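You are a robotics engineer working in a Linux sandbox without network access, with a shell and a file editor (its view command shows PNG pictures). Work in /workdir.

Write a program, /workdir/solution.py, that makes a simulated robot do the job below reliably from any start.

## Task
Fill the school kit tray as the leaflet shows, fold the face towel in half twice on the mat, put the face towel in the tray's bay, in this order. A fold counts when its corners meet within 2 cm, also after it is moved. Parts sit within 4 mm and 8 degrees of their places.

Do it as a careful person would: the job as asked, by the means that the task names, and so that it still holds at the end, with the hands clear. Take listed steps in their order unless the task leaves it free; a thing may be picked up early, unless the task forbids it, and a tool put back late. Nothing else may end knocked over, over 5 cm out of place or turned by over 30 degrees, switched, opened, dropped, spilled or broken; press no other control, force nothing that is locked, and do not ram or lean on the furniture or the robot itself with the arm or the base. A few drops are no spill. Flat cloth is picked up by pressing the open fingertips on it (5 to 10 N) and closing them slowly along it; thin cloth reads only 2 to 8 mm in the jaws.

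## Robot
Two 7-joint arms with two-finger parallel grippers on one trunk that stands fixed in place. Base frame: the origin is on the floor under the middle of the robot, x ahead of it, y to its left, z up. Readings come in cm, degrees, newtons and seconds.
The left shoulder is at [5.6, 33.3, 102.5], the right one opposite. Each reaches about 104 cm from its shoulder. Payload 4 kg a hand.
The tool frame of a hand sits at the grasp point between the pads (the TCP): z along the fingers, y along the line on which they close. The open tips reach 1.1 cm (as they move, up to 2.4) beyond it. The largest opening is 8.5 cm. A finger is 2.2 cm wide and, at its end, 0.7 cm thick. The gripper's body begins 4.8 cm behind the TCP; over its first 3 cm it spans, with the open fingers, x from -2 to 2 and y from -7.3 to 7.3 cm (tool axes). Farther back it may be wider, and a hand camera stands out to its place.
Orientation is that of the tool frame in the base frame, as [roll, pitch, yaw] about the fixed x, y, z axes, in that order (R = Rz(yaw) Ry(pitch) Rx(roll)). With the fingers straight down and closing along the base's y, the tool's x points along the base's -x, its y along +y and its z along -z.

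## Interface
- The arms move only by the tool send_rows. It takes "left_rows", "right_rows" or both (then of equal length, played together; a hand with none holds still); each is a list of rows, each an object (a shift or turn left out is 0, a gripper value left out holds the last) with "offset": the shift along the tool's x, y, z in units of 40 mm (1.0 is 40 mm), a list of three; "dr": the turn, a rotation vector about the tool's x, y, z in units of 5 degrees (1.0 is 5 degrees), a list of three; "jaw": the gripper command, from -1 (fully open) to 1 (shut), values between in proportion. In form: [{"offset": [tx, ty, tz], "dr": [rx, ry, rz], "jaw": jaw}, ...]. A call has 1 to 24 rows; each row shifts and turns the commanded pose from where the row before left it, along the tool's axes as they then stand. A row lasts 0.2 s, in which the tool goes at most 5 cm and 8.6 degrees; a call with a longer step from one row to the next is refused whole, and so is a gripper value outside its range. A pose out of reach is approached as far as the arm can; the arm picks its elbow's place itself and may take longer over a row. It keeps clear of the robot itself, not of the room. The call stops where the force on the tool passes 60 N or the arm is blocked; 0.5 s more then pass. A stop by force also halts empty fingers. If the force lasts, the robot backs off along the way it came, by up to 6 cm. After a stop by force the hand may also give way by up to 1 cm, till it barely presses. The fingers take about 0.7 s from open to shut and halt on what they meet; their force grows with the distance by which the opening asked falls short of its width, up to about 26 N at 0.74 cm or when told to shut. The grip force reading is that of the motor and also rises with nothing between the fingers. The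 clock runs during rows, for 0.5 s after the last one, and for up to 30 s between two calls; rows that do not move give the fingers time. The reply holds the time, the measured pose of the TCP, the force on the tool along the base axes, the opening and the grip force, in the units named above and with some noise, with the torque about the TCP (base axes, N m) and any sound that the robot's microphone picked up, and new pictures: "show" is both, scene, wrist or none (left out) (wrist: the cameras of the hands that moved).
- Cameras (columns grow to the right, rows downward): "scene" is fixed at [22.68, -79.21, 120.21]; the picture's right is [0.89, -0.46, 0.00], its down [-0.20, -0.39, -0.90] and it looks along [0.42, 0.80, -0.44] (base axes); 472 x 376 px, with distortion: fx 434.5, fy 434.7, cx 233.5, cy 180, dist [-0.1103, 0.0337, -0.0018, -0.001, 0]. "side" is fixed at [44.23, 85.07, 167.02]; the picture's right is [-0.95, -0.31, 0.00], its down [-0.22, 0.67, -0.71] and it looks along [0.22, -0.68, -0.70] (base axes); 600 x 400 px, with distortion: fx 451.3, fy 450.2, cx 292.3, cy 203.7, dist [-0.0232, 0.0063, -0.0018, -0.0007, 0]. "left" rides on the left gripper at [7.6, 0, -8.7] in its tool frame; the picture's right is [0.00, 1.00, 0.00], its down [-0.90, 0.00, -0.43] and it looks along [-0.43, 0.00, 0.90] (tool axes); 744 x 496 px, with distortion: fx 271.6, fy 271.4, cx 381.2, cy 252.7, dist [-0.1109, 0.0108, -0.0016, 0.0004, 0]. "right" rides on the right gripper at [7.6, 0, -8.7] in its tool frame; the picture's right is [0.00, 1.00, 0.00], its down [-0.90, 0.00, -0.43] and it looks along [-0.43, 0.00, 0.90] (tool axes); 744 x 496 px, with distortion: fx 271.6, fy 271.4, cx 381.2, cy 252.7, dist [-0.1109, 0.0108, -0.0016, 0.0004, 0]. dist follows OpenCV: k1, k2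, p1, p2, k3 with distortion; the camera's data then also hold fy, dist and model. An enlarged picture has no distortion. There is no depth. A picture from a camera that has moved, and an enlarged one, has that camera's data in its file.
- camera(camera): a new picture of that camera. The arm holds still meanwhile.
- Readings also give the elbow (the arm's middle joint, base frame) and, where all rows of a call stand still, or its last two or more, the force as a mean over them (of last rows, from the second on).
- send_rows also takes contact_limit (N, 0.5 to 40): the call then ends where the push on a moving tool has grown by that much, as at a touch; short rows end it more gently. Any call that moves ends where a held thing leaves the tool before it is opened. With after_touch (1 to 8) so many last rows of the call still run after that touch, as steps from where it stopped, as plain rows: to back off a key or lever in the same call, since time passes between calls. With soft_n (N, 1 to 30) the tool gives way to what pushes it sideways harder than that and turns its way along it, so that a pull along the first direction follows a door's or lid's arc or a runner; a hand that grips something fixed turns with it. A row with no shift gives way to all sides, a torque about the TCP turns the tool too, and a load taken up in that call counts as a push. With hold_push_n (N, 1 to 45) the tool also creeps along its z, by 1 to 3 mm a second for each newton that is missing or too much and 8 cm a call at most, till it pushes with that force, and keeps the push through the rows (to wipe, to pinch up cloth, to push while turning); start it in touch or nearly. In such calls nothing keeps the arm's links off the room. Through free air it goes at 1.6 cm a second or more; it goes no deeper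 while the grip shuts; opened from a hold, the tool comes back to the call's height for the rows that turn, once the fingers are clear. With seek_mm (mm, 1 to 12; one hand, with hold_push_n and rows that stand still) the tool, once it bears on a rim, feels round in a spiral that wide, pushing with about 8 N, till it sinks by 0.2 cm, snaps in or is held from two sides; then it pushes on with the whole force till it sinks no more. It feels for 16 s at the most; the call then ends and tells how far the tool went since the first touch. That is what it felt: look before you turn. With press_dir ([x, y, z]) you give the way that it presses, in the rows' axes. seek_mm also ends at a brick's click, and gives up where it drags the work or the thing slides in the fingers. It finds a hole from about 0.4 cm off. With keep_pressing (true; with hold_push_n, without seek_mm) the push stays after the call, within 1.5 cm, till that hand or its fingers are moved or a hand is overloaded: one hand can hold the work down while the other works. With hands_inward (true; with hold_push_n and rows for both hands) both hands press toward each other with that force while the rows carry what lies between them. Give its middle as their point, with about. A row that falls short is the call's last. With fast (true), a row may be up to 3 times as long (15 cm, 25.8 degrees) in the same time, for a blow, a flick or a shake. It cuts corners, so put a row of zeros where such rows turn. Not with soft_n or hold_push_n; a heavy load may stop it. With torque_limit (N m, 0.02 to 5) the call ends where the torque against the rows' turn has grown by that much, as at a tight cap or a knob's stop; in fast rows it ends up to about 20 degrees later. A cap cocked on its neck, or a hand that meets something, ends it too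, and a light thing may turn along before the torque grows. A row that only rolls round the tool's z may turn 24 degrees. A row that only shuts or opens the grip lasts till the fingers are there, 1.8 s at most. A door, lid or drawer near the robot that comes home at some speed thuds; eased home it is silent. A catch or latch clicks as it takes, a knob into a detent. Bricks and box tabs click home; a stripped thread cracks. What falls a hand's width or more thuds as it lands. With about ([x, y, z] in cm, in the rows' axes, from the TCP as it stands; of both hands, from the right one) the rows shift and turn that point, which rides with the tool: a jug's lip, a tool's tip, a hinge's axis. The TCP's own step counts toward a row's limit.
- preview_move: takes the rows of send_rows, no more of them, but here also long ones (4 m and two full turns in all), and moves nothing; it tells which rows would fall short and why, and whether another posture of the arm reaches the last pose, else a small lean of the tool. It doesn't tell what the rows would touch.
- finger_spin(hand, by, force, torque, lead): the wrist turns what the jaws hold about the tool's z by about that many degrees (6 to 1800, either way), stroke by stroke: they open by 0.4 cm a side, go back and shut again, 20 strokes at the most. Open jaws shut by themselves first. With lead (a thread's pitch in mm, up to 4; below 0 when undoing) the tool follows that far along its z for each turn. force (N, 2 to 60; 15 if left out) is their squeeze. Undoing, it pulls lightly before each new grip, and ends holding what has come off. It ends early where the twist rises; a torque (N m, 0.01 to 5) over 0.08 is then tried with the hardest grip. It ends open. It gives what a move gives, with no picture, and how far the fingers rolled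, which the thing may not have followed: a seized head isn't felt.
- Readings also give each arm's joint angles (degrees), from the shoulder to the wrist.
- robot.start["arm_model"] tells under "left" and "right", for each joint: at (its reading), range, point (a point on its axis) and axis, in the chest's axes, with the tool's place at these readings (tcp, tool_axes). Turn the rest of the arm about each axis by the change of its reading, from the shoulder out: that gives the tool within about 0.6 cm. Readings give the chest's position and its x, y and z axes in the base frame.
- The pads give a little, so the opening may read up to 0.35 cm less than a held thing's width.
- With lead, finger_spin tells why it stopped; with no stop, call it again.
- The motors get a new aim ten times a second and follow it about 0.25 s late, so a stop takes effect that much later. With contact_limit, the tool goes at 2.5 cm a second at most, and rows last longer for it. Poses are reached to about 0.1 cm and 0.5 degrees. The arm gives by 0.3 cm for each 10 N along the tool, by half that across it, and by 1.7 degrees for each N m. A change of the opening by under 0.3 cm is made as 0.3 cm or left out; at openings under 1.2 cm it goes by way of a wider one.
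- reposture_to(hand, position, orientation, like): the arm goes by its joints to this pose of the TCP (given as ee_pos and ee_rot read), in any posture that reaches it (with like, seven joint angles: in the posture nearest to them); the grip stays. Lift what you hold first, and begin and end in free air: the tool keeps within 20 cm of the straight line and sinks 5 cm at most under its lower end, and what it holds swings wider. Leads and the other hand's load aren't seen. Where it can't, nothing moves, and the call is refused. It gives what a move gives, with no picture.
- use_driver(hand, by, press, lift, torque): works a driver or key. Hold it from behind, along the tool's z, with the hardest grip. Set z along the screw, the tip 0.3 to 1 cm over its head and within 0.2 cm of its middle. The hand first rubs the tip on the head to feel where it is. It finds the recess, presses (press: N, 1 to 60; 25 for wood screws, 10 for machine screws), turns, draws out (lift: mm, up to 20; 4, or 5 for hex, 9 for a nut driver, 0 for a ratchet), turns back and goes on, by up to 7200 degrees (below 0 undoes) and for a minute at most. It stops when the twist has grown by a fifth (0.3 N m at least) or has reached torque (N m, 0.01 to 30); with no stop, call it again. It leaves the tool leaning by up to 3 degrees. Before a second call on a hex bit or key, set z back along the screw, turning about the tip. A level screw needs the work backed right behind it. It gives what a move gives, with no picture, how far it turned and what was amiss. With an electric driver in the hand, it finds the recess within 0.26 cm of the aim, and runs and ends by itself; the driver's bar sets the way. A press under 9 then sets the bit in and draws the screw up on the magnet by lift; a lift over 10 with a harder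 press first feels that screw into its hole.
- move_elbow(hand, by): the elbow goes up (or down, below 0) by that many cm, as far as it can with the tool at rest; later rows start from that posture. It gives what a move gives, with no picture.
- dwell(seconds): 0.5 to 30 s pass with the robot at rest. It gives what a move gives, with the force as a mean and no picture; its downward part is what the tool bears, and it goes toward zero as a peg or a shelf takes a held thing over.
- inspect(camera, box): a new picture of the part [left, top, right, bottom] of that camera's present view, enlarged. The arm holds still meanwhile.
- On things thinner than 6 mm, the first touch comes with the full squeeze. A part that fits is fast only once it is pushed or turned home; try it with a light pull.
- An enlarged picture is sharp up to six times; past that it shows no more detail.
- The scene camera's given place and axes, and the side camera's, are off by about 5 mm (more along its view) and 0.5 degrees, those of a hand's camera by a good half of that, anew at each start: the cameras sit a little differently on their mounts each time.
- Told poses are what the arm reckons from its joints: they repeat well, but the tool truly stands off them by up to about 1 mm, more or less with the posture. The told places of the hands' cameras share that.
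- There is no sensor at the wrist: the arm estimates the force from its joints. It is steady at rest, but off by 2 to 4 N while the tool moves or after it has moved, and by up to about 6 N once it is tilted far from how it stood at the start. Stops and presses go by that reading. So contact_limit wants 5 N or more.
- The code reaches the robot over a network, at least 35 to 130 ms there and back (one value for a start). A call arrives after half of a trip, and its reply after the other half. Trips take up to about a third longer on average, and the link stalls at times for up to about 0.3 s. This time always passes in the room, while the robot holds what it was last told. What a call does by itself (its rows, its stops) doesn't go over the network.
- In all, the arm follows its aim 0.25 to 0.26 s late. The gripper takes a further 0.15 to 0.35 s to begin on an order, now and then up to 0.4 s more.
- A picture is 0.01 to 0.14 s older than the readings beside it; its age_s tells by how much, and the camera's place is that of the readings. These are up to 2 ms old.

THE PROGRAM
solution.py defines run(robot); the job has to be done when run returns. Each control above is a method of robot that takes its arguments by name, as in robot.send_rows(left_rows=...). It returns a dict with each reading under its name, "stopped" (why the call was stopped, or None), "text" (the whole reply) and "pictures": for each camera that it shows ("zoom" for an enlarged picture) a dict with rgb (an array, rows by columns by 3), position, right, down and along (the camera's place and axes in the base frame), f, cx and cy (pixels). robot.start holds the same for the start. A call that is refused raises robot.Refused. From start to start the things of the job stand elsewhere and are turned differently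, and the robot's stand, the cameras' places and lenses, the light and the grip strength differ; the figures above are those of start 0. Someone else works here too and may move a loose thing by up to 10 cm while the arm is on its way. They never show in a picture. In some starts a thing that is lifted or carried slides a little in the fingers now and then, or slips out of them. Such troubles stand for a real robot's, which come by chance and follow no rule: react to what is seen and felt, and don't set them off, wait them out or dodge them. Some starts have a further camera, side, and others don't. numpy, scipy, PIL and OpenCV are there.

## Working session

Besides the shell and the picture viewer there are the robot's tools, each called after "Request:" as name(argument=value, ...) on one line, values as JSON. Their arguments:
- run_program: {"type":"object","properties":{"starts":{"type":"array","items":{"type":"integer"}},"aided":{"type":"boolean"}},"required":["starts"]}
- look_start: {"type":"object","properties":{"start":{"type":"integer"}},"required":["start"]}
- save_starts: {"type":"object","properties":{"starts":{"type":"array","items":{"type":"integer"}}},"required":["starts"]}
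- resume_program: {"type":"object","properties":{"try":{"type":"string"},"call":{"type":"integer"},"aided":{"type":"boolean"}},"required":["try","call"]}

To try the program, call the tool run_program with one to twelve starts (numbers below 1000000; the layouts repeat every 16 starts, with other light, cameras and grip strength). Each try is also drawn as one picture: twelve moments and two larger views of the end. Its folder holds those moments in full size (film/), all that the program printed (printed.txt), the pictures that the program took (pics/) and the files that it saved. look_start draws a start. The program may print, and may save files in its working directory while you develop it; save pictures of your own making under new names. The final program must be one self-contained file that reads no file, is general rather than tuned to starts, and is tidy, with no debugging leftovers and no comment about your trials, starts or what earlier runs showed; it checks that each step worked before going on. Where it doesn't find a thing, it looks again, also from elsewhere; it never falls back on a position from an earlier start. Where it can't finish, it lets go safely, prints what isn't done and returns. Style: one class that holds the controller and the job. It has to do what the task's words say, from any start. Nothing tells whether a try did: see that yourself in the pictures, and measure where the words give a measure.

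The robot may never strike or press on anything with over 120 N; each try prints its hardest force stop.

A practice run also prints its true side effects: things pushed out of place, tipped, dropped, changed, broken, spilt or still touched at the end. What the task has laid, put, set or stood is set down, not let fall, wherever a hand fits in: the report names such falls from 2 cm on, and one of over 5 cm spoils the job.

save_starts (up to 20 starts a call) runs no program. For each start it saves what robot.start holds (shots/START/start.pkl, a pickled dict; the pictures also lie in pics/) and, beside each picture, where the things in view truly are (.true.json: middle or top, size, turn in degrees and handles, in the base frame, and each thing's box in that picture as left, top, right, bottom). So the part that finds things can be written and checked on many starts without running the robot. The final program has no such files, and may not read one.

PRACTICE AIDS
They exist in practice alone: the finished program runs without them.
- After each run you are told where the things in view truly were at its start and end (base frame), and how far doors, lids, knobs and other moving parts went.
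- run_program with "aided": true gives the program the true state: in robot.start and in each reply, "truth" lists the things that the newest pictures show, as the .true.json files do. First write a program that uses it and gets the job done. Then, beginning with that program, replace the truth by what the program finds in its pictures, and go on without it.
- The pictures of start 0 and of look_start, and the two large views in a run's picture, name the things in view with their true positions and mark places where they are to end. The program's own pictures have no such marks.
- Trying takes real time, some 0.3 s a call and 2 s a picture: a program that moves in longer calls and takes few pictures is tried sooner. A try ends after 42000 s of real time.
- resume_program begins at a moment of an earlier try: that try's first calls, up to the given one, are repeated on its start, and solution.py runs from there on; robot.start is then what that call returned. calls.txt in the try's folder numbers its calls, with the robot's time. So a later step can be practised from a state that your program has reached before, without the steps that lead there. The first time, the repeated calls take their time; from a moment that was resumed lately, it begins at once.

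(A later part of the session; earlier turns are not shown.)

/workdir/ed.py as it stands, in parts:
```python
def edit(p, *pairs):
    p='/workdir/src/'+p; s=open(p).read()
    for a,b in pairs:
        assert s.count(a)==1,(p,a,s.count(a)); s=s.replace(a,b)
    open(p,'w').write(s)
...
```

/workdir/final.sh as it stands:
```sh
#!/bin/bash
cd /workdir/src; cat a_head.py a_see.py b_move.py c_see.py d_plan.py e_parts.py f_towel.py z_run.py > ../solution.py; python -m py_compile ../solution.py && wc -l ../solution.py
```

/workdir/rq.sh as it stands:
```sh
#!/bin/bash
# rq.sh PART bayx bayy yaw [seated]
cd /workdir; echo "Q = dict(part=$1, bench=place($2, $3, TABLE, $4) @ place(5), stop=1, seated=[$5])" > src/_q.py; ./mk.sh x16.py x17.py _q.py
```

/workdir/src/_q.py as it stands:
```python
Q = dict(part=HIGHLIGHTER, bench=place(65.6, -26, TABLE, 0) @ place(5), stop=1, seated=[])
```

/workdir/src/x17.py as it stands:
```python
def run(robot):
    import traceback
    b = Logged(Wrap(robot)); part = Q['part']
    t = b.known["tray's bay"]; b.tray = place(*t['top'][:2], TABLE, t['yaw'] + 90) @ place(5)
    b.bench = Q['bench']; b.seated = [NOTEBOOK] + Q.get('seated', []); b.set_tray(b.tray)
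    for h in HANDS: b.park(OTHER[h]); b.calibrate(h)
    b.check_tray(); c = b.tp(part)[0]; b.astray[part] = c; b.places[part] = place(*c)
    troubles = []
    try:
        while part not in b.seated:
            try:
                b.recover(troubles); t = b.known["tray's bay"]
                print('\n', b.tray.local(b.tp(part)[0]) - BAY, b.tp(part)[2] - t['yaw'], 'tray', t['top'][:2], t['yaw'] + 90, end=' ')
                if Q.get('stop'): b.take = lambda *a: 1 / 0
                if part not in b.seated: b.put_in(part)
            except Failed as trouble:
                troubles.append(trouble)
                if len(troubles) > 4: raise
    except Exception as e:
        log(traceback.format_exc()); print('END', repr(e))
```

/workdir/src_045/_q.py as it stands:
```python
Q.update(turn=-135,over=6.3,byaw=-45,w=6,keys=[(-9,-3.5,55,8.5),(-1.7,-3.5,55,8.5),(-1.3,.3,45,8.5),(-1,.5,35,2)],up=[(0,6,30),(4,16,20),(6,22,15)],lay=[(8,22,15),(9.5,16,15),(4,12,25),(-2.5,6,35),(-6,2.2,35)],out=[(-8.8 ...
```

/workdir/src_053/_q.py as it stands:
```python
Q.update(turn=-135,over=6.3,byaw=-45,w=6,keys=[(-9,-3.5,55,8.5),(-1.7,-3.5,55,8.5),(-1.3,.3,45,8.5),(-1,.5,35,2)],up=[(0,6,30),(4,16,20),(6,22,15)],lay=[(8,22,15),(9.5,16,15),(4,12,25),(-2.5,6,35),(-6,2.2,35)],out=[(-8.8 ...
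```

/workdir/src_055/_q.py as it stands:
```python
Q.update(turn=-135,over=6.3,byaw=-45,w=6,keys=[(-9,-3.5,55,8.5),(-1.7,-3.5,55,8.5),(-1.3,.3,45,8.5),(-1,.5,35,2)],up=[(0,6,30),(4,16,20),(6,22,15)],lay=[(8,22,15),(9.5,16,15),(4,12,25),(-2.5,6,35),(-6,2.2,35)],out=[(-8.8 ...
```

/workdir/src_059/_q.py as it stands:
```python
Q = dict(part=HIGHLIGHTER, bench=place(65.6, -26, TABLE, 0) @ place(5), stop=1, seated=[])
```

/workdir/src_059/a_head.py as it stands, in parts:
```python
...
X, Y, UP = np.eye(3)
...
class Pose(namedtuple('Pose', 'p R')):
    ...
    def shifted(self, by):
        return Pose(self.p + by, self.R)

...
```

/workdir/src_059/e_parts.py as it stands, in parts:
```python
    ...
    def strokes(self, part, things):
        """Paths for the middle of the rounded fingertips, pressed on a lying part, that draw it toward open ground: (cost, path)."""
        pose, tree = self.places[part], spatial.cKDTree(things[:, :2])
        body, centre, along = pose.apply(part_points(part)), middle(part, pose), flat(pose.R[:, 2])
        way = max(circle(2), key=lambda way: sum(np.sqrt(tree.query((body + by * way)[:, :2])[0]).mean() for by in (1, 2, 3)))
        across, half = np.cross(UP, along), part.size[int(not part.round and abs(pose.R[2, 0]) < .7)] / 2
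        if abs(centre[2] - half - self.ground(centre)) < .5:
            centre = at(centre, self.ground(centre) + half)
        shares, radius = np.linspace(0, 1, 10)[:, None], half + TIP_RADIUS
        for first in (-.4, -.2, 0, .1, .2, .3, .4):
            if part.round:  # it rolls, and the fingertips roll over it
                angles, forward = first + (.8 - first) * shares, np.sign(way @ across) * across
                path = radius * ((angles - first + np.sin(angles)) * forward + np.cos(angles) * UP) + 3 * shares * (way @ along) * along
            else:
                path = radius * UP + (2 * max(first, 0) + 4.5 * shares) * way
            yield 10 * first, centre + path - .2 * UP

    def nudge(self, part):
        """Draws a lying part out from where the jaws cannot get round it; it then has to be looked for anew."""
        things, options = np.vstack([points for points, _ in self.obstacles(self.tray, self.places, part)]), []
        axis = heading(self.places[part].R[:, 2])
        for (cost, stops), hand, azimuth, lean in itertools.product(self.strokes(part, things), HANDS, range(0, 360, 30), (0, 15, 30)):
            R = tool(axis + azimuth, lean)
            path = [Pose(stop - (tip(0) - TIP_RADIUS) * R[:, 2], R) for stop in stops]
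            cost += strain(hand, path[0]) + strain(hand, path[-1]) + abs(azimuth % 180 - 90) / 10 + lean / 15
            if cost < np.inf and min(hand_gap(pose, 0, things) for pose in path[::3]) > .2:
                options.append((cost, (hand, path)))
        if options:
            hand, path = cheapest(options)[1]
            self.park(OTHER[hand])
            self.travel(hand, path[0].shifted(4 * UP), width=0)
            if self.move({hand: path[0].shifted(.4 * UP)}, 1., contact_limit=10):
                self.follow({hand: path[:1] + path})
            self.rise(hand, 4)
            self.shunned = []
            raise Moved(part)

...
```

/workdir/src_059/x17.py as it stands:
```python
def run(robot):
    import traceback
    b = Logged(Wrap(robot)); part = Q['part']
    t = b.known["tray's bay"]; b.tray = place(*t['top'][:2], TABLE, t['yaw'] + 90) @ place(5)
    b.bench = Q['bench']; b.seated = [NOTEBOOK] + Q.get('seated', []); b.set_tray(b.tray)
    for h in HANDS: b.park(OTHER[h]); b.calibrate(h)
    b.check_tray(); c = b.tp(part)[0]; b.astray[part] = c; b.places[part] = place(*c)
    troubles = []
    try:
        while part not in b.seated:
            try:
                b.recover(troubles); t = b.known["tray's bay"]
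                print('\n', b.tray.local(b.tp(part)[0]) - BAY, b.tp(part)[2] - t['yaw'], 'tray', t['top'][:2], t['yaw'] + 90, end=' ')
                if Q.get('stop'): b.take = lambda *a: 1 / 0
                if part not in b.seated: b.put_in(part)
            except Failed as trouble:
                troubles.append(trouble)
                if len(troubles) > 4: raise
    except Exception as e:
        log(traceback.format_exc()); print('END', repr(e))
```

```bash
cd /workdir; cat judge.py; python judge.py <<'E'
362 65.6 -36.0 -90 78.5 -30.3 84.0 -36.0 83.7 -28.4 78.7 -38.0 78.5 -43.2 83.7 -43.4 58.7 -29.8 58.5 -31.0 59.2 -29.8 59.0 -30.0
363 65.5 -31.0 -90 78.5 -25.2 83.9 -30.8 83.5 -23.2 78.5 -32.9 78.4 -38.1 83.6 -38.4 58.3 -24.5 58.4 -24.8 59.6 -24.6 58.5 -24.6
364 65.6 -31.2 -90 78.7 -25.8 84.0 -31.2 83.8 -23.8 78.6 -33.3 78.5 -38.3 83.7 -38.7 58.8 -24.6 58.6 -25.3 59.5 -24.7 59.3 -24.4
365 65.5 -25.9 -90 78.3 -20.3 83.9 -25.7 83.5 -18.2 78.4 -28.0 78.4 -33.1 83.6 -33.4 57.9 -19.6 58.7 -19.6 59.2 -19.4 58.7 -19.0
366 65.6 -26.5 -90 78.5 -21.0 84.0 -26.5 83.8 -18.9 78.5 -28.7 78.5 -33.8 83.7 -34.1 58.7 -20.1 58.7 -20.5 59.3 -20.1 59.0 -20.0
367 65.6 -31.3 -90 78.5 -25.5 84.0 -31.2 83.7 -23.6 78.5 -33.3 78.5 -38.5 83.7 -38.8 59.1 -25.4 58.7 -25.7 59.4 -25.0 59.5 -24.8
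368 65.6 -31.0 -90 78.5 -25.2 84.0 -30.9 83.7 -23.3 78.5 -33.0 78.5 -38.2 83.7 -38.5 58.6 -24.4 58.8 -25.0 59.3 -24.7 59.2 -24.2
369 65.6 -36.0 -90 78.5 -30.3 84.0 -35.9 83.7 -28.3 78.5 -38.0 78.6 -43.1 83.7 -43.5 58.1 -28.8 59.8 -29.1 59.3 -29.9 58.1 -28.9
370 75.5 17.3 -46 80.9 30.4 88.6 30.2 83.2 35.3 86.2 24.9 89.7 21.4 93.6 24.7 66.1 16.4 65.9 17.3 65.6 17.3 65.6 17.4
371 65.7 -35.8 -90 78.5 -30.1 84.1 -35.5 83.7 -28.0 78.6 -37.7 78.6 -42.9 83.8 -43.1 59.0 -29.5 59.8 -29.7 59.3 -29.6 59.4 -29.2
372 65.5 -25.9 -90 78.4 -20.1 83.9 -25.7 83.6 -18.3 78.5 -27.8 78.5 -32.8 83.7 -33.1 57.9 -19.7 58.8 -20.2 59.0 -19.8 58.4 -19.5
374 75.4 17.4 -45 80.5 30.5 88.3 30.5 82.7 35.6 85.9 25.2 89.6 21.4 93.4 25.0 66.6 16.1 66.2 17.6 65.8 16.8 65.4 16.5
E
```

```text
import numpy as np,sys
S={'crayon':(8,5.61,78.1),'notebook':(13.5,0,80.7),'eraser':(13.21,7.51,76.2),'tube':(8,-2,78.4),'glue':(8,-7.11,77.6),'high':(13.21,-7.41,77.9)}
def judge(st,bay,yaw,parts,corners):
    a=np.radians(yaw+90); R=np.array([[np.cos(a),-np.sin(a)],[np.sin(a),np.cos(a)]]); o=np.array(bay)+5*R[:,0]
    e=[np.linalg.norm((np.array(p)-o)@R-s[:2]) for p,s in zip(np.reshape(parts,(-1,2)),S.values())]
    C=np.reshape(corners,(-1,2)); c=(C-bay)@R
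    print(st,'parts off by',np.round(e,2),'corner spread %.1f'%np.linalg.norm(C[:,None]-C,axis=2).max(),'corners from bay middle %.1f'%abs(c).max())
for l in sys.stdin:
    v=list(map(float,l.split())); judge(int(v[0]),v[1:3],v[3],v[4:16],v[16:24])
362 parts off by [0.13 0.1  0.14 0.1  0.13 0.11] corner spread 1.4 corners from bay middle 7.1
363 parts off by [0.19 0.22 0.36 0.1  0.1  0.11] corner spread 1.3 corners from bay middle 7.2
364 parts off by [0.23 0.1  0.11 0.1  0.1  0.14] corner spread 1.1 corners from bay middle 7.0
365 parts off by [0.2  0.22 0.28 0.14 0.13 0.14] corner spread 1.3 corners from bay middle 7.6
366 parts off by [0.15 0.1  0.09 0.22 0.21 0.22] corner spread 0.7 corners from bay middle 6.9
367 parts off by [0.21 0.14 0.22 0.1  0.13 0.14] corner spread 1.2 corners from bay middle 6.9
368 parts off by [0.21 0.14 0.22 0.1  0.13 0.14] corner spread 0.9 corners from bay middle 7.0
369 parts off by [0.13 0.14 0.22 0.1  0.01 0.14] corner spread 1.7 corners from bay middle 7.5
370 parts off by [0.06 0.21 0.19 0.04 0.2  0.17] corner spread 1.1 corners from bay middle 7.4
371 parts off by [0.22 0.32 0.36 0.14 0.1  0.16] corner spread 0.8 corners from bay middle 6.7
372 parts off by [0.21 0.22 0.14 0.1  0.21 0.21] corner spread 1.1 corners from bay middle 7.6
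374 parts off by [0.14 0.18 0.27 0.11 0.17 0.12] corner spread 1.6 corners from bay middle 7.7
```

```bash
cd /workdir; ./rq.sh HIGHLIGHTER 65.6 -26 0
```

```text
2016 ../solution.py
```

Request:
resume_program(try="057_start14", call=133, aided=true)

```text
start 14: the program ran to its end; ended at 429 s after 78 calls; force stops 0; side effects: none; picture: runs/060_start14/film.png
truly, at the start (base frame, cm): crayon box middle [57.0, 25.9, 77.7], turned -162.0 degrees; yellow squared notebook middle [79.3, 32.8, 80.6], turned -64.0 degrees; eraser middle [73.0, 45.2, 75.8], turned -72.0 degrees; pencil tube middle [63.9, 51.0, 78.0], turned -29.0 degrees; glue stick middle [66.5, 29.3, 77.2], turned -67.0 degrees; highlighter middle [66.7, 40.0, 77.5], turned -84.0 degrees; face towel middle [74.3, 2.7, 73.3], its own corners [[58.0, 17.8, 73.3], [59.2, -12.4, 73.4], [89.6, -11.8, 73.3], [88.4, 18.4, 73.6]], 100% lying open; mat top [71.6, 5.5, 73.0], turned -90.0 degrees; tray's bay top [65.6, -26.0, 73.4], turned -90.0 degrees; tall riser middle [18.0, 90.5, 79.0], turned 0.0 degrees
truly, at the end (base frame, cm): crayon box middle [57.0, 25.9, 77.7], turned -162.0 degrees; yellow squared notebook middle [73.4, -25.8, 80.7], turned -90.0 degrees; eraser middle [73.0, 45.2, 75.8], turned -72.0 degrees; pencil tube middle [63.9, 51.0, 78.0], turned -29.0 degrees; glue stick middle [66.5, 29.3, 77.2], turned -67.0 degrees; highlighter middle [50.0, -31.9, 74.2], turned -90.0 degrees; face towel middle [74.3, 2.7, 73.3], its own corners [[58.0, 17.8, 73.3], [59.2, -12.4, 73.4], [89.6, -11.8, 73.3], [88.4, 18.4, 73.6]], 100% lying open; mat top [71.6, 5.5, 73.0], turned -90.0 degrees; tray's bay top [55.0, -26.0, 73.4], turned -90.0 degrees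; kit tray middle [60.0, -26.0, 74.7], turned -90.0 degrees
truly, parts that move: left steel cupboard door turns from 0 (shut) to 105 (open) degrees: 0 at the start, 0 to 0 on the way, 0 at the end

 [-5.04 -8.58  1.2 ] 181.0 tray [54.9, -26.0] 0.0 [nudge] [1: the highlighter is not where it was] 
 [-5.03 -7.87  1.2 ] 181.0 tray [54.9, -26.0] 0.0 [nudge] [1: the highlighter is not where it was] 
 [-4.97 -6.86  1.2 ] 0.0 tray [55.0, -26.0] 0.0 [nudge] [1: the highlighter is not where it was] 
 [-4.95 -5.69  1.2 ] 0.0 tray [55.0, -26.0] 0.0 END ZeroDivisionError('division by zero')
```

```bash
cd /workdir; ./rq.sh ERASER 65.6 -31 0
```

```text
2016 ../solution.py
```

Request:
resume_program(try="057_start12", call=130, aided=true)

```text
start 12: the program ran to its end; ended at 464 s after 91 calls; force stops 0; side effects: none; picture: runs/061_start12/film.png
truly, at the start (base frame, cm): crayon box middle [66.8, 23.2, 77.7], turned 68.0 degrees; yellow squared notebook middle [75.9, 25.9, 80.6], turned -115.0 degrees; eraser middle [63.4, 36.8, 75.8], turned -85.0 degrees; pencil tube middle [58.8, 42.2, 78.0], turned -66.0 degrees; glue stick middle [56.4, 29.7, 77.2], turned -64.0 degrees; highlighter middle [62.0, 30.0, 77.5], turned -89.0 degrees; face towel middle [70.7, 3.0, 73.3], its own corners [[54.2, 17.8, 73.3], [55.9, -12.4, 73.4], [86.3, -11.2, 73.3], [84.5, 18.9, 73.6]], 100% lying open; mat top [71.6, 0.5, 73.0], turned -90.0 degrees; tray's bay top [65.6, -31.0, 73.4], turned -90.0 degrees
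truly, at the end (base frame, cm): crayon box middle [66.8, 23.2, 77.7], turned 68.0 degrees; yellow squared notebook middle [73.1, -31.1, 80.7], turned -89.0 degrees; eraser middle [55.0, -36.0, 74.5], turned 173.0 degrees; pencil tube middle [58.8, 42.2, 78.0], turned -66.0 degrees; glue stick middle [56.4, 29.7, 77.2], turned -64.0 degrees; highlighter middle [62.0, 30.0, 77.5], turned -89.0 degrees; face towel middle [70.7, 3.0, 73.3], its own corners [[54.2, 17.8, 73.3], [55.9, -12.4, 73.4], [86.3, -11.2, 73.3], [84.5, 18.9, 73.6]], 100% lying open; mat top [71.6, 0.5, 73.0], turned -90.0 degrees; tray's bay top [54.7, -31.4, 73.4], turned -89.0 degrees; kit tray middle [59.7, -31.3, 74.7], turned -89.0 degrees
truly, parts that move: left steel cupboard door turns from 0 (shut) to 105 (open) degrees: 0 at the start, 0 to 0 on the way, 0 at the end

 [ 0.15 -8.1   1.  ] 179.0 tray [54.7, -31.5] 1.0 [nudge] [1: the eraser is not where it was] 
 [ 0.12 -7.49  1.  ] 180.0 tray [54.7, -31.5] 1.0 [nudge] [1: the eraser is not where it was] 
 [ 0.17 -6.98  1.  ] 180.0 tray [54.7, -31.5] 1.0 [nudge] [1: the eraser is not where it was] 
 [ 0.19 -6.46  1.  ] 181.0 tray [54.7, -31.4] 1.0 [nudge] [1: the eraser is not where it was] 
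 [ 0.22 -4.49  1.5 ] 262.0 tray [54.7, -31.4] 1.0 END ZeroDivisionError('division by zero')
```

```bash
cd /workdir; ./rq.sh ERASER 65.6 -36 0
```

```text
2016 ../solution.py
```

Request:
resume_program(try="057_start1", call=150, aided=true)

```text
start 1: the program ran to its end; ended at 496 s after 95 calls; force stops 0; side effects: none; picture: runs/062_start1/film.png
truly, at the start (base frame, cm): crayon box middle [75.8, 33.5, 77.7], turned -37.0 degrees; yellow squared notebook middle [75.5, 17.6, 80.6], turned -102.0 degrees; eraser middle [65.7, 31.4, 75.8], turned -125.0 degrees; pencil tube middle [63.0, 19.2, 78.0], turned -68.0 degrees; glue stick middle [69.6, 28.6, 77.2], turned -91.0 degrees; highlighter middle [66.8, 36.1, 77.5], turned -115.0 degrees; face towel middle [72.4, -8.8, 73.3], its own corners [[55.9, 6.0, 73.3], [57.6, -24.2, 73.4], [88.0, -23.0, 73.3], [86.2, 7.1, 73.6]], 100% lying open; mat top [71.6, -4.5, 73.0], turned -90.0 degrees; tray's bay top [65.6, -36.0, 73.4], turned -90.0 degrees; tall riser middle [18.0, 80.5, 79.0], turned 0.0 degrees; purple notebook pack middle [17.5, 88.5, 83.9], turned 0.0 degrees; blue notebook pack middle [17.5, 94.5, 83.9], turned 0.0 degrees
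truly, at the end (base frame, cm): crayon box middle [75.8, 33.5, 77.7], turned -37.0 degrees; yellow squared notebook middle [72.9, -36.5, 80.7], turned -90.0 degrees; eraser middle [59.4, -43.7, 74.0], turned 91.0 degrees; pencil tube middle [63.0, 19.2, 78.0], turned -68.0 degrees; glue stick middle [69.6, 28.6, 77.2], turned -91.0 degrees; highlighter middle [66.8, 36.1, 77.5], turned -115.0 degrees; face towel middle [72.4, -8.8, 73.3], its own corners [[55.9, 6.0, 73.3], [57.6, -24.2, 73.4], [88.0, -23.0, 73.3], [86.2, 7.1, 73.6]], 100% lying open; mat top [71.6, -4.5, 73.0], turned -90.0 degrees; tray's bay top [54.4, -36.6, 73.4], turned -89.0 degrees; kit tray middle [59.4, -36.5, 74.7], turned -89.0 degrees
truly, parts that move: left steel cupboard door turns from 0 (shut) to 105 (open) degrees: 0 at the start, 0 to 0 on the way, 0 at the end

 [ 6.54 -8.22  1.  ] 178.0 tray [54.4, -36.6] 1.0 [nudge] [1: the eraser is not where it was] 
 [ 6.47 -8.    1.  ] 178.0 tray [54.4, -36.6] 1.0 [nudge] [1: the eraser is not where it was] 
 [ 6.46 -8.01  1.  ] 178.0 tray [54.4, -36.6] 1.0 [nudge] [1: the eraser is not where it was] 
 [ 6.18 -7.51  1.  ] 178.0 tray [54.4, -36.6] 1.0 [nudge] [1: the eraser is not where it was] 
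 [ 5.97 -7.33  1.  ] 178.0 tray [54.4, -36.6] 1.0 [nudge] END Moved('the eraser is not where it was')
```

```bash
cd /workdir; cat src/dev.py | head -50; ls runs/061_start12; grep -n -i "nudge" runs/061_start12/log.txt | head; tail -60 runs/061_start12/log.txt | cut -c1-220
```

```text
import pickle, time, builtins
np.set_printoptions(suppress=True, precision=2, linewidth=220)
_log = open('log.txt', 'w')
def log(*a): builtins.print(*a, file=_log, flush=True)
TRUE = {NOTEBOOK: 'yellow squared notebook', ERASER: 'eraser', HIGHLIGHTER: 'highlighter', CRAYONS: 'crayon box', TUBE: 'pencil tube', GLUE: 'glue stick'}
def txt(pose): return '%s yaw %.1f tilt %.1f' % (pose.p, heading(pose.R[:, 0]), np.degrees(np.arccos(min(1, pose.R[2, 2]))))
class Logged(KitPacker):
    n = 0; tag = ''
    def __init__(self, robot):
        super().__init__(robot); self.shots = []; self.t0 = time.time(); self.known = {}; self.note(robot.start)
    def note(self, r):
        for t in r.get('truth', []): self.known[t['name']] = t
    def call(self, control, **a):
        self.n += 1
        slip = None
        try: r = super().call(control, **a)
        except self.robot.Refused as e:
            log(self.n, control, 'REFUSED', e); raise
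        except Failed as e:
            slip = e; r = self.state; r['pictures'] = {}
        self.note(r)
        extra = [l for l in r['text'].split('\n') if not l.startswith(('left_', 'right_', 'time', 'chest', 'truth')) and 'joints allow' not in l]
        for h in HANDS:
            if h + '_rows' in a or a.get('hand') == h:
                s = self.state
                log(self.n, 't%.0f' % s['time'], control[:4], len(a.get(h + '_rows', [])), h[0].upper(), self.pose(h).p, 'F', s[h + '_contact_force'], 'w', s[h + '_grip_width'], s[h + '_grip_force'], 'q', np.round(s[h + '_joint angles']).astype(int).tolist(), r['stopped'] or '', *extra)
        for cam, p in (r.get('pictures') or {}).items():
            self.shots.append(dict(n=self.n, cam=cam, of=a.get('camera', cam), box=a.get('box'), tag=self.tag, pic={k: v for k, v in p.items() if k != 'rgb'}, truth=r.get('truth'),
                                   poses={h: tuple(self.pose(h)) for h in HANDS}, widths={h: self.width(h) for h in HANDS}, tray=self.tray and tuple(self.tray),
                                   places={q.name: tuple(v) for q, v in self.places.items()}, extra=getattr(self, 'extra', None)))
            pickle.dump(self.shots, open('shots.pkl', 'wb'))
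            log(self.n, 'picture', cam, self.tag)
        if slip: raise slip
        return r
    def follow(self, paths, **k):
        ok = super().follow(paths, **k)
        for h, p in paths.items():
            e = p[-1].inverse() @ self.pose(h)
            a = Rotation.from_matrix(e.R).as_rotvec(degrees=True) @ p[-1].R.T
            log('      err', self.pose(h).p - p[-1].p, a)
        return ok
    def plan(self, part, tray, places):
        c, legs = super().plan(part, tray, places)
        log('PLAN', part.name, '%.0f' % c, ' + '.join('%s lean %d az %d->%d skew %g' % (l.hand, l.grip.lean, heading(((l.source or l.target) @ l.grip.tool).R[:, 1]) + 90, heading((l.target @ l.grip.tool).R[:, 1]) + 90, l.grip.skew) for l in legs or []))
        return c, legs
calls.txt
film
film.png
log.txt
pics
printed.txt
shots.pkl
solution.py
38:== nudge eraser [-4.89 -8.15  1.02] 179.48434639905742 real 105
52:    self.nudge(part)
54:  File "solution.py", line 1879, in nudge
55:    self.step('nudge', part.name, self.tray.local(middle(part, self.places[part])), heading(self.places[part].R[:, 2] @ self.tray.R)); print('[nudge]', end=' '); super().nudge(part)
57:  File "solution.py", line 1404, in nudge
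80:== nudge eraser [-4.88 -7.53  1.11] 0.1103684571642462 real 217
94:    self.nudge(part)
96:  File "solution.py", line 1879, in nudge
97:    self.step('nudge', part.name, self.tray.local(middle(part, self.places[part])), heading(self.places[part].R[:, 2] @ self.tray.R)); print('[nudge]', end=' '); super().nudge(part)
99:  File "solution.py", line 1404, in nudge
   locate eraser 0.79 [ 52.22 -38.12  74.12] yaw -71.5 tilt 89.7
   examined eraser [ 52.22 -38.12  74.12] yaw -71.5 tilt 89.7 | centre err [ 0.02 -0.03  0.14] true tilt 90 yaw 92.0
PLAN eraser 129 right lean 75 az 1->-88 skew 0 + right lean -15 az 1->91 skew 0
== nudge eraser [-4.79 -6.48  1.14] 0.8782186636853143 real 451
73 t439 send 15 R [ 55.05 -38.03  80.91] F [0.5, -0.9, 0.2] w 0.0 33.1 q [2, 41, 13, 95, -12, 45, -72] 
      err [ 0.03 -0.    0.08] [0.1  0.1  0.17]
74 t441 send 4 R [ 55.02 -38.05  77.27] F [0.7, -0.8, 0.4] w 0.0 33.3 q [2, 45, 12, 97, -13, 40, -71] 
      err [-0.   -0.02  0.04] [0.1  0.1  0.17]
75 t444 send 11 R [ 55.09 -33.5   76.9 ] F [0.5, 0.0, -0.9] w 0.0 33.3 q [8, 45, 13, 98, -14, 39, -76] 
      err [0.07 0.03 0.07] [-0.29 -0.31 -0.33]
76 t446 send 4 R [ 55.15 -33.53  80.79] F [1.0, -0.7, 0.8] w 0.0 33.2 q [8, 41, 14, 96, -13, 44, -77] 
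      err [ 0.06 -0.03 -0.11] [ 0.1  0.  -0. ]
Traceback (most recent call last):
  File "solution.py", line 1951, in f
    try: return getattr(KitPacker, name)(self, *a)
                ~~~~~~~~~~~~~~~~~~~~~~~~^^^^^^^^^^
  File "solution.py", line 1410, in put_in
    self.nudge(part)
    ~~~~~~~~~~^^^^^^
  File "solution.py", line 1879, in nudge
    self.step('nudge', part.name, self.tray.local(middle(part, self.places[part])), heading(self.places[part].R[:, 2] @ self.tray.R)); print('[nudge]', end=' '); super().nudge(part)
                                                                                                                                                                  ~~~~~~~~~~~~~^^^^^^
  File "solution.py", line 1404, in nudge
    raise Moved(part)
<run_path>.Moved: the eraser is not where it was

== recover the eraser is not where it was real 515
77 t451 send 23 R [ 53.71 -31.52  94.96] F [-1.1, -0.8, 0.8] w 8.53 0.1 q [-2, 13, -5, 122, 7, 13, -7] 
      err [ 0.02  0.05 -0.04] [-0.   -0.    0.25]
79 picture zoom recover
      fit support 0.88 [0.   0.05 0.  ] [-0.05  0.03  0.04] 0.3s
   tray [ 59.69 -31.41  73.  ] yaw 1.1 tilt 0.0 err [-0.01 -0.11] 0.1
== examine eraser [ 55.02 -38.03  74.14] real 535
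80 t456 send 12 R [ 47.55 -42.16  92.49] F [0.0, -0.4, -0.3] w 8.53 0.2 q [18, 14, 23, 123, 22, 25, -56] 
      err [ 0.03 -0.04 -0.01] [-0.    0.13  0.02]
82 picture zoom examine
83 t459 send 8 R [ 43.69 -28.19  92.51] F [0.4, -1.8, 0.0] w 8.53 0.0 q [42, 13, 19, 124, 32, 36, -89] 
      err [0.01 0.03 0.01] [-0.07  0.06  0.02]
85 picture zoom examine
86 t462 send 8 R [ 57.97 -30.07  92.47] F [-0.4, -1.7, 0.2] w 8.53 0.1 q [26, 27, 16, 102, 21, 39, -69] 
      err [-0.02 -0.05 -0.03] [-0.    0.13  0.02]
88 picture zoom examine
   locate eraser 0.82 [ 57.74 -35.88  74.6 ] yaw -87.1 tilt 90.2
   examined eraser [ 57.74 -35.88  74.6 ] yaw -87.1 tilt 90.2 | centre err [-0.06 -0.02  0.09] true tilt 90 yaw 173.0
PLAN eraser 27 right lean -100 az 2->-88 skew 0 + left lean -45 az -88->166 skew 0 + right lean 10 az -13->-88 skew 0
Traceback (most recent call last):
  File "solution.py", line 2010, in run
    if part not in b.seated: b.put_in(part)
                             ~~~~~~~~^^^^^^
  File "solution.py", line 1951, in f
    try: return getattr(KitPacker, name)(self, *a)
                ~~~~~~~~~~~~~~~~~~~~~~~~^^^^^^^^^^
  File "solution.py", line 1416, in put_in
    self.take(part, leg)
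    ~~~~~~~~~^^^^^^^^^^^
  File "solution.py", line 2009, in <lambda>
    if Q.get('stop'): b.take = lambda *a: 1 / 0
                                          ~~^~~
ZeroDivisionError: division by zero
```

```bash
cd /workdir; python - <<'E'
from ed import *
edit('e_parts.py',("path = radius * UP + (2 * max(first, 0) + 4.5 * shares) * way","path = (radius - .2) * UP + (2 * max(first, 0) + 4.5 * shares) * way"),
("path[0].shifted(.4 * UP)","path[0].shifted(.6 * UP)"))
E
./rq.sh ERASER 65.6 -36 0
```

```text
2016 ../solution.py
```

Request:
resume_program(try="057_start1", call=150, aided=true)

```text
start 1: the program ran to its end; ended at 371 s after 43 calls; force stops 0; side effects: none; picture: runs/063_start1/film.png
truly, at the start (base frame, cm): crayon box middle [75.8, 33.5, 77.7], turned -37.0 degrees; yellow squared notebook middle [75.5, 17.6, 80.6], turned -102.0 degrees; eraser middle [65.7, 31.4, 75.8], turned -125.0 degrees; pencil tube middle [63.0, 19.2, 78.0], turned -68.0 degrees; glue stick middle [69.6, 28.6, 77.2], turned -91.0 degrees; highlighter middle [66.8, 36.1, 77.5], turned -115.0 degrees; face towel middle [72.4, -8.8, 73.3], its own corners [[55.9, 6.0, 73.3], [57.6, -24.2, 73.4], [88.0, -23.0, 73.3], [86.2, 7.1, 73.6]], 100% lying open; mat top [71.6, -4.5, 73.0], turned -90.0 degrees; tray's bay top [65.6, -36.0, 73.4], turned -90.0 degrees; tall riser middle [18.0, 80.5, 79.0], turned 0.0 degrees; purple notebook pack middle [17.5, 88.5, 83.9], turned 0.0 degrees; blue notebook pack middle [17.5, 94.5, 83.9], turned 0.0 degrees
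truly, at the end (base frame, cm): crayon box middle [75.8, 33.5, 77.7], turned -37.0 degrees; yellow squared notebook middle [72.9, -36.5, 80.7], turned -90.0 degrees; eraser middle [58.9, -41.8, 74.0], turned 89.0 degrees; pencil tube middle [63.0, 19.2, 78.0], turned -68.0 degrees; glue stick middle [69.6, 28.6, 77.2], turned -91.0 degrees; highlighter middle [66.8, 36.1, 77.5], turned -115.0 degrees; face towel middle [72.4, -8.8, 73.3], its own corners [[55.9, 6.0, 73.3], [57.6, -24.2, 73.4], [88.0, -23.0, 73.3], [86.2, 7.1, 73.6]], 100% lying open; mat top [71.6, -4.5, 73.0], turned -90.0 degrees; tray's bay top [54.4, -36.6, 73.4], turned -89.0 degrees; kit tray middle [59.4, -36.6, 74.7], turned -89.0 degrees; tall riser middle [18.0, 80.5, 79.0], turned 0.0 degrees
truly, parts that move: left steel cupboard door turns from 0 (shut) to 105 (open) degrees: 0 at the start, 0 to 0 on the way, 0 at the end

 [ 6.54 -8.19  1.  ] 178.0 tray [54.4, -36.6] 1.0 [nudge] [1: the eraser is not where it was] 
 [ 4.57 -5.31  1.  ] 178.0 tray [54.4, -36.6] 1.0 END ZeroDivisionError('division by zero')
```

```bash
cd /workdir; sed -i 's/stop=1/stop=${STOP:-1}/' rq.sh; STOP=0 ./rq.sh ERASER 75.4 17.4 45; cat src/_q.py
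```

```text
2016 ../solution.py
Q = dict(part=ERASER, bench=place(75.4, 17.4, TABLE, 45) @ place(5), stop=0, seated=[])
```

Request:
resume_program(try="057_start6", call=122, aided=true)

```text
start 6: the program ran to its end; ended at 423 s after 101 calls; force stops 0; side effects: none; picture: runs/064_start6/film.png
truly, at the start (base frame, cm): crayon box middle [53.0, 69.4, 77.7], turned 141.0 degrees; yellow squared notebook middle [40.1, 57.7, 80.6], turned -25.0 degrees; eraser middle [37.1, 71.1, 75.8], turned -19.0 degrees; pencil tube middle [18.7, 75.2, 78.0], turned 155.0 degrees; glue stick middle [27.8, 58.9, 77.2], turned -82.0 degrees; highlighter middle [26.6, 66.8, 77.5], turned -57.0 degrees; face towel middle [58.3, 46.2, 73.3], its own corners [[36.1, 46.6, 73.3], [57.2, 24.9, 73.4], [79.4, 45.5, 73.3], [58.4, 67.2, 73.6]], 100% lying open; mat top [57.3, 43.9, 73.0], turned -45.0 degrees; tray's bay top [75.4, 17.4, 73.4], turned -45.0 degrees; notebook stand middle [40.1, 57.7, 74.6], turned -25.0 degrees
truly, at the end (base frame, cm): crayon box middle [53.0, 69.4, 77.7], turned 141.0 degrees; yellow squared notebook middle [80.5, 22.6, 80.7], turned -45.0 degrees; eraser middle [75.2, 27.8, 76.2], turned 135.0 degrees; pencil tube middle [18.7, 75.2, 78.0], turned 155.0 degrees; glue stick middle [27.8, 58.9, 77.2], turned -82.0 degrees; highlighter middle [26.6, 66.8, 77.5], turned -57.0 degrees; face towel middle [58.3, 46.2, 73.3], its own corners [[36.1, 46.6, 73.3], [57.2, 24.9, 73.4], [79.4, 45.5, 73.3], [58.4, 67.2, 73.6]], 100% lying open; mat top [57.3, 43.9, 73.0], turned -45.0 degrees; tray's bay top [67.6, 9.6, 73.4], turned -45.0 degrees; kit tray middle [71.1, 13.1, 74.7], turned -45.0 degrees; leaflet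 middle [81.9, 58.3, 86.3], turned -50.0 degrees

 [-8.31  0.16  1.  ] -90.0 tray [67.5, 9.5] 45.0 [nudge] [1: the eraser is not where it was] 
 [-5.69  0.18  1.  ] -92.0 tray [67.6, 9.6] 45.0
```

```bash
cd /workdir; cat runs/057_start14/printed.txt | cut -c1-400; echo; cat runs/057_start0/printed.txt | cut -c1-400
```

```text
 highlighter [-5.1 -8.6  1.2] [nudge] [1: the highlighter is not where it was] [nudge] [1: the highlighter is not where it was] [nudge] [1: the highlighter is not where it was] [1: something slipped out of the fingers] 
 crayon box [0.9 6.5 1.5] [nudge] [2: the crayon box is not where it was] [nudge] [2: the crayon box is not where it was] 
 pencil tube [-1.9 -7.7  2.2] [nudge] [3: the pencil tube is not where it was] [nudge] [3: the pencil tube is not where it was] 
seated 4 calls 620 real 3564


 eraser [-8.1 -6.6  1. ] [nudge] [1: the eraser is not where it was] [nudge] [1: something slipped out of the fingers] [nudge] [1: the hand met something on its way to the eraser] [nudge] 
 pencil tube [-7.9 -4.5  2.2] [nudge] [2: the pencil tube is not where it was] [nudge] [2: the pencil tube is not where it was] 
 glue stick [-8.6  0.4  1.4] [nudge] [3: the glue stick is not where it was] [nudge] [3: the glue stick is not where it was] [nudge] [3: the glue stick is not where it was] [nudge] [3: the glue stick is not where it was] [nudge] [3: the glue stick is not where it was] [nudge] [3: the glue stick is not where it was] [nudge] [3: the glue stick is not where it was] 
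seated 4 calls 654 real 3787
```

```bash
cd /workdir; STOP=0 ./rq.sh CRAYONS 65.6 -26 0 HIGHLIGHTER; cat src/_q.py
```

```text
2016 ../solution.py
Q = dict(part=CRAYONS, bench=place(65.6, -26, TABLE, 0) @ place(5), stop=0, seated=[HIGHLIGHTER])
```

Request:
resume_program(try="057_start14", call=340, aided=true)

```text
start 14: the program ran to its end; ended at 793 s after 64 calls; force stops 1, the hardest at 83 N; side effects: kit marker on the floor; picture: runs/065_start14/film.png
truly, at the start (base frame, cm): crayon box middle [57.0, 25.9, 77.7], turned -162.0 degrees; yellow squared notebook middle [79.3, 32.8, 80.6], turned -64.0 degrees; eraser middle [73.0, 45.2, 75.8], turned -72.0 degrees; pencil tube middle [63.9, 51.0, 78.0], turned -29.0 degrees; glue stick middle [66.5, 29.3, 77.2], turned -67.0 degrees; highlighter middle [66.7, 40.0, 77.5], turned -84.0 degrees; face towel middle [74.3, 2.7, 73.3], its own corners [[58.0, 17.8, 73.3], [59.2, -12.4, 73.4], [89.6, -11.8, 73.3], [88.4, 18.4, 73.6]], 100% lying open; mat top [71.6, 5.5, 73.0], turned -90.0 degrees; tray's bay top [65.6, -26.0, 73.4], turned -90.0 degrees; tall riser middle [18.0, 90.5, 79.0], turned 0.0 degrees
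truly, at the end (base frame, cm): crayon box middle [60.9, -21.2, 78.1], turned -108.0 degrees; yellow squared notebook middle [64.5, -28.0, 80.7], turned -108.0 degrees; eraser middle [73.0, 45.2, 75.8], turned -72.0 degrees; pencil tube middle [63.9, 51.0, 78.0], turned -29.0 degrees; glue stick middle [66.5, 29.3, 77.2], turned -67.0 degrees; highlighter middle [30.8, 28.8, 0.8], turned -11.0 degrees; face towel middle [80.4, 9.2, 73.4], its own corners [[68.4, 27.1, 73.3], [62.8, -2.1, 73.4], [92.4, -7.7, 73.3], [93.2, 20.8, 73.8]], 96% lying open; mat top [71.6, 5.5, 73.0], turned -90.0 degrees; tray's bay top [46.8, -22.5, 73.4], turned -108.0 degrees; kit tray middle [51.6, -24.0, 74.7], turned -108.0 degrees; left steel cupboard door middle [70.7, -73.8, 92.0], turned to 0.0 degrees (shut 0.0, open 105.0)
truly, parts that move: left steel cupboard door turns from 0 (shut) to 105 (open) degrees: 0 at the start, 0 to 0 on the way, 0 at the end
[unwind] 
 [-5.05 49.39  4.7 ] -54.0 tray [46.8, -22.5] -18.0
```

```bash
cd /workdir; STOP=0 ./rq.sh GLUE 65.6 -31 0 ERASER,TUBE; cat src/_q.py
```

```text
2016 ../solution.py
Q = dict(part=GLUE, bench=place(65.6, -31, TABLE, 0) @ place(5), stop=0, seated=[ERASER,TUBE])
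```

Request:
resume_program(try="057_start0", call=476, aided=true)

```text
start 0: the program ran to its end; ended at 1133 s after 111 calls; force stops 0; side effects: none; picture: runs/066_start0/film.png
truly, at the start (base frame, cm): crayon box middle [63.2, 43.5, 77.7], turned 84.0 degrees; yellow squared notebook middle [75.3, 21.7, 80.6], turned -58.0 degrees; eraser middle [67.9, 23.2, 75.8], turned -79.0 degrees; pencil tube middle [59.0, 19.3, 78.0], turned -161.0 degrees; glue stick middle [66.3, 35.3, 77.2], turned -83.0 degrees; highlighter middle [61.1, 25.2, 77.5], turned -78.0 degrees; face towel middle [72.7, -2.7, 73.3], its own corners [[55.6, 11.4, 73.3], [58.6, -18.7, 73.4], [88.8, -16.3, 73.3], [85.9, 13.8, 73.6]], 100% lying open; mat top [71.6, 0.5, 73.0], turned -90.0 degrees; tray's bay top [65.6, -31.0, 73.4], turned -90.0 degrees; tall riser middle [18.0, 85.5, 79.0], turned 0.0 degrees; purple notebook pack middle [17.5, 93.5, 83.9], turned 0.0 degrees; blue notebook pack middle [17.5, 99.5, 83.9], turned 0.0 degrees
truly, at the end (base frame, cm): crayon box middle [63.2, 43.5, 77.7], turned 84.0 degrees; yellow squared notebook middle [70.5, -32.3, 80.7], turned -64.0 degrees; eraser middle [67.0, -25.6, 76.2], turned -64.0 degrees; pencil tube middle [66.5, -36.6, 78.4], turned 90.0 degrees; glue stick middle [68.6, -41.0, 77.6], turned -135.0 degrees; highlighter middle [61.1, 25.2, 77.5], turned -78.0 degrees; face towel middle [72.7, -2.7, 73.3], its own corners [[55.6, 11.4, 73.3], [58.6, -18.7, 73.4], [88.8, -16.3, 73.3], [85.9, 13.8, 73.6]], 100% lying open; mat top [71.6, 0.5, 73.0], turned -90.0 degrees; tray's bay top [53.8, -40.3, 73.4], turned -64.0 degrees; kit tray middle [58.3, -38.1, 74.7], turned -64.0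 degrees; left steel cupboard door middle [70.7, -78.8, 92.0], turned to 0.0 degrees (shut 0.0, open 105.0)
truly, parts that move: left steel cupboard door turns from 0 (shut) to 105 (open) degrees: 0 at the start, 0 to 0 on the way, 0 at the end

 [-8.67  0.46  1.4 ] 90.0 tray [53.8, -40.3] 26.0 [nudge] [3: the glue stick is not where it was] 
 [-7.32  0.49  1.4 ] 90.0 tray [53.8, -40.3] 26.0 [nudge] [3: the glue stick is not where it was] 
 [-5.43  0.46  1.4 ] -90.0 tray [53.8, -40.3] 26.0
```

```bash
cd /workdir; head -30 runs/065_start14/log.txt | cut -c1-200; echo; grep -n -i "force\|stopped\|blocked" runs/065_start14/log.txt | cut -c1-260| head; echo; wc -l runs/065_start14/calls.txt; sed -n '1,3p;336,345p' runs/065_start14/calls.txt | cut -c1-200; echo; grep -n "^3[34][0-9] \|^==" runs/057_start14/log.txt | cut -c1-170 | sed -n '1,70p'
```

```text
   tray [ 51.56 -24.05  73.  ] yaw -18.0 tilt 0.0 err [0. 0.] 0.0
== unwind real 0
1 t694 send 4 R [ 58.82 -22.19 109.07] F [-0.9, 0.5, -1.9] w 8.52 0.1 q [141, -77, 46, 118, 104, 96, -72]  stops so far: 4, the hardest at 83 N
      err [-0.05  0.03  0.08] [-0.07 -0.08 -0.07]
2 t696 send 7 R [ 45.87 -36.55 106.48] F [0.3, 0.4, -1.9] w 8.52 0.0 q [125, -51, 72, 90, 50, 104, -42]  stops so far: 4, the hardest at 83 N
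      err [ 0.02 -0.06 -0.02] [ 0.13 -0.39 -0.03]
3 t699 move 0 R [ 45.88 -36.53 106.49] F [-1.2, -0.7, -0.7] w 8.52 0.1 q [131, -18, 124, 90, 15, 80, -4]  stops so far: 4, the hardest at 83 N
4 t706 repo 0 R [ 45.84 -36.48 106.49] F [0.2, 0.0, -1.2] w 8.52 0.1 q [-5, 13, 1, 88, 0, 79, 0]  stops so far: 4, the hardest at 83 N
5 t708 send 9 R [ 42.97 -52.03 100.1 ] F [0.6, 0.1, 0.5] w 8.52 0.0 q [-25, 11, 7, 104, -8, 57, 36]  stops so far: 4, the hardest at 83 N
      err [-0.03 -0.03  0.1 ] [-0.1  -0.1  -0.02]
== calibrate real 29
6 t713 send 24 L [68.58  5.52 97.09] F [-0.1, 1.1, 3.4] w 8.52 0.0 q [34, 34, 17, 83, -20, 32, 16]  stops so far: 4, the hardest at 83 N
7 t714 send 1 L [68.59  5.51 97.07] F [-0.2, 1.0, 3.4] w 8.52 0.0 q [34, 34, 17, 83, -20, 32, 16]  stops so far: 4, the hardest at 83 N
      err [-0.01  0.01  0.07] [-0.19  0.19  0.05]
9 picture zoom calibrate
      fit support 0.71 [ 0.22 -0.3   0.01] [ 0.01 -0.   -0.27] 0.3s
11 picture left calibrate
   mount left [-0.22  0.3  -0.01] [-0.01  0.    0.27]
12 t721 send 17 L [ 42.9   51.97 100.16] F [0.1, 0.9, 1.4] w 8.52 0.0 q [-4, 12, 32, 105, -14, 58, 42]  stops so far: 4, the hardest at 83 N
      err [-0.1  -0.03  0.16] [ 0.49 -0.3   0.09]
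== calibrate real 58
13 t725 send 19 R [68.63  5.48 96.99] F [-1.3, -1.3, -2.4] w 8.52 0.0 q [29, 41, -4, 71, 5, 35, -3]  stops so far: 4, the hardest at 83 N
      err [ 0.03 -0.02 -0.01] [ 0.1  -0.17  0.01]
15 picture zoom calibrate
      fit support 0.81 [-0.04 -0.15  0.38] [0.01 0.01 0.12] 0.2s
17 picture right calibrate
   mount right [ 0.04  0.15 -0.38] [-0.01 -0.01 -0.12]
18 t731 send 13 R [ 45.83 -22.23  95.11] F [-1.3, 0.5, -1.9] w 8.52 0.0 q [71, 12, 45, 127, 35, 26, -75]  stops so far: 4, the hardest at 83 N
      err [-0.02 -0.04  0.11] [-0.02  0.22 -0.15]
20 picture zoom calibrate


404 runs/065_start14/calls.txt
1 5.5 s send_rows
2 6.2 s send_rows
3 7.3 s dwell
336 685.0 s send_rows
337 686.7 s send_rows
338 691.5 s send_rows
339 692.6 s dwell
340 692.6 s inspect
341 692.7 s camera
342 692.8 s camera
343 692.9 s camera
344 694.3 s send_rows
345 696.2 s send_rows

20:== calibrate real 87
29:== calibrate real 116
39:== survey real 140
58:== shift real 198
84:== take notebook real 319
100:== pass real 359
123:== insert real 449
155:== check seat real 539
165:== stage highlighter real 548
168:== take highlighter real 558
185:== stand down real 589
202:== stage highlighter real 648
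253:== examine highlighter [ 49.9 -34.8  74.2] real 765
266:== nudge highlighter [-10.08  -8.7    1.2 ] 0.42612269678259085 real 811
290:== recover the highlighter is not where it was real 877
304:== examine highlighter [ 49.92 -34.93  74.2 ] real 903
317:== nudge highlighter [-10.02  -7.73   1.15] 9.855222510032025 real 945
340:== recover the highlighter is not where it was real 1016
354:== examine highlighter [ 45.82 -30.7   74.15] real 1045
367:== nudge highlighter [-10.17  -7.22   1.15] -158.47843224675992 real 1111
390:== recover the highlighter is not where it was real 1190
404:== examine highlighter [ 41.88 -26.89  74.15] real 1212
419:== take highlighter real 1279
435:== stand down real 1323
467:== recover something slipped out of the fingers real 1336
502:== examine highlighter [ 42.12 -21.29  74.11] real 1441
520:== take highlighter real 1532
535:== stand down real 1573
554:== take highlighter real 1637
569:== insert real 1674
599:== check seat real 1749
609:== stage crayon box real 1759
612:== take crayon box real 1772
629:== stand down real 1813
645:== stage crayon box real 1868
658:330 t680 send 19 R [ 45.92 -22.21  94.98] F [-1.6, 0.5, -1.9] w 8.52 0.1 q [36, 10, 4, 126, 48, 32, -89] 
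660:332 picture zoom stage
664:333 t686 send 21 R [ 45.57 -29.41  81.83] F [-0.7, -0.9, -0.2] w 4.51 0.1 q [-23, 38, -40, 113, 36, 42, 33] 
666:334 t688 send 4 R [ 45.57 -29.45  75.82] F [-0.2, -0.3, -0.3] w 4.51 0.1 q [-18, 44, -33, 115, 43, 33, 27] 
668:335 t692 send 19 R [ 48.39 -20.74  75.81] F [-0.3, -1.1, -1.4] w 4.51 0.0 q [-6, 47, -33, 107, 41, 38, 19] 
670:336 t693 send 1 R [ 48.32 -21.23  75.83] F [-0.5, -0.7, -2.2] w 4.51 0.0 q [-6, 47, -33, 107, 41, 38, 20] 
672:337 t695 send 6 R [ 48.34 -21.27  81.86] F [-0.2, -0.6, -2.1] w 4.51 0.0 q [-10, 41, -39, 105, 35, 46, 24] 
674:338 t699 send 21 R [ 45.91 -22.38  95.04] F [-1.4, 0.7, -1.3] w 8.52 0.1 q [30, 10, -3, 127, 51, 32, -92] 
676:340 picture zoom stage
680:== examine crayon box [ 49.6 -16.7  74.5] real 1955
681:341 t703 send 6 R [ 44.7  -23.65  92.47] F [0.2, -0.7, -1.6] w 8.52 0.1 q [18, 11, -9, 127, 40, 29, -74] 
683:343 picture zoom examine
684:344 t706 send 8 R [ 35.05 -13.02  92.52] F [1.0, 0.2, -0.7] w 8.52 0.2 q [40, 11, -16, 127, 42, 42, -102] 
686:346 picture zoom examine
687:347 t709 send 8 R [48.73 -8.19 92.55] F [-0.8, 0.6, -0.7] w 8.52 0.2 q [34, 25, -13, 106, 40, 44, -87] 
689:349 picture zoom examine
693:== nudge crayon box [-4.05  6.41  1.6 ] -0.17528130692045124 real 2002
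716:== recover the crayon box is not where it was real 2066
722:== examine crayon box [ 49.64 -16.84  74.6 ] real 2074
736:== nudge crayon box [-0.61  5.86  1.62] 11.2989160161835 real 2126
759:== recover the crayon box is not where it was real 2205
773:== examine crayon box [ 52.78 -18.44  74.62] real 2226
786:== take crayon box real 2268
802:== stand down real 2337
820:== take crayon box real 2392
836:== stand down real 2437
854:== take crayon box real 2498
870:== insert real 2533
900:== check seat real 2602
910:== stage pencil tube real 2612
913:== take pencil tube real 2625
929:== stand down real 2662
946:== stage pencil tube real 2729
987:== examine pencil tube [ 45.4 -27.9  75.2] real 2823
1000:== nudge pencil tube [-6.82 -7.67  2.27] 179.97780883125165 real 2871
```

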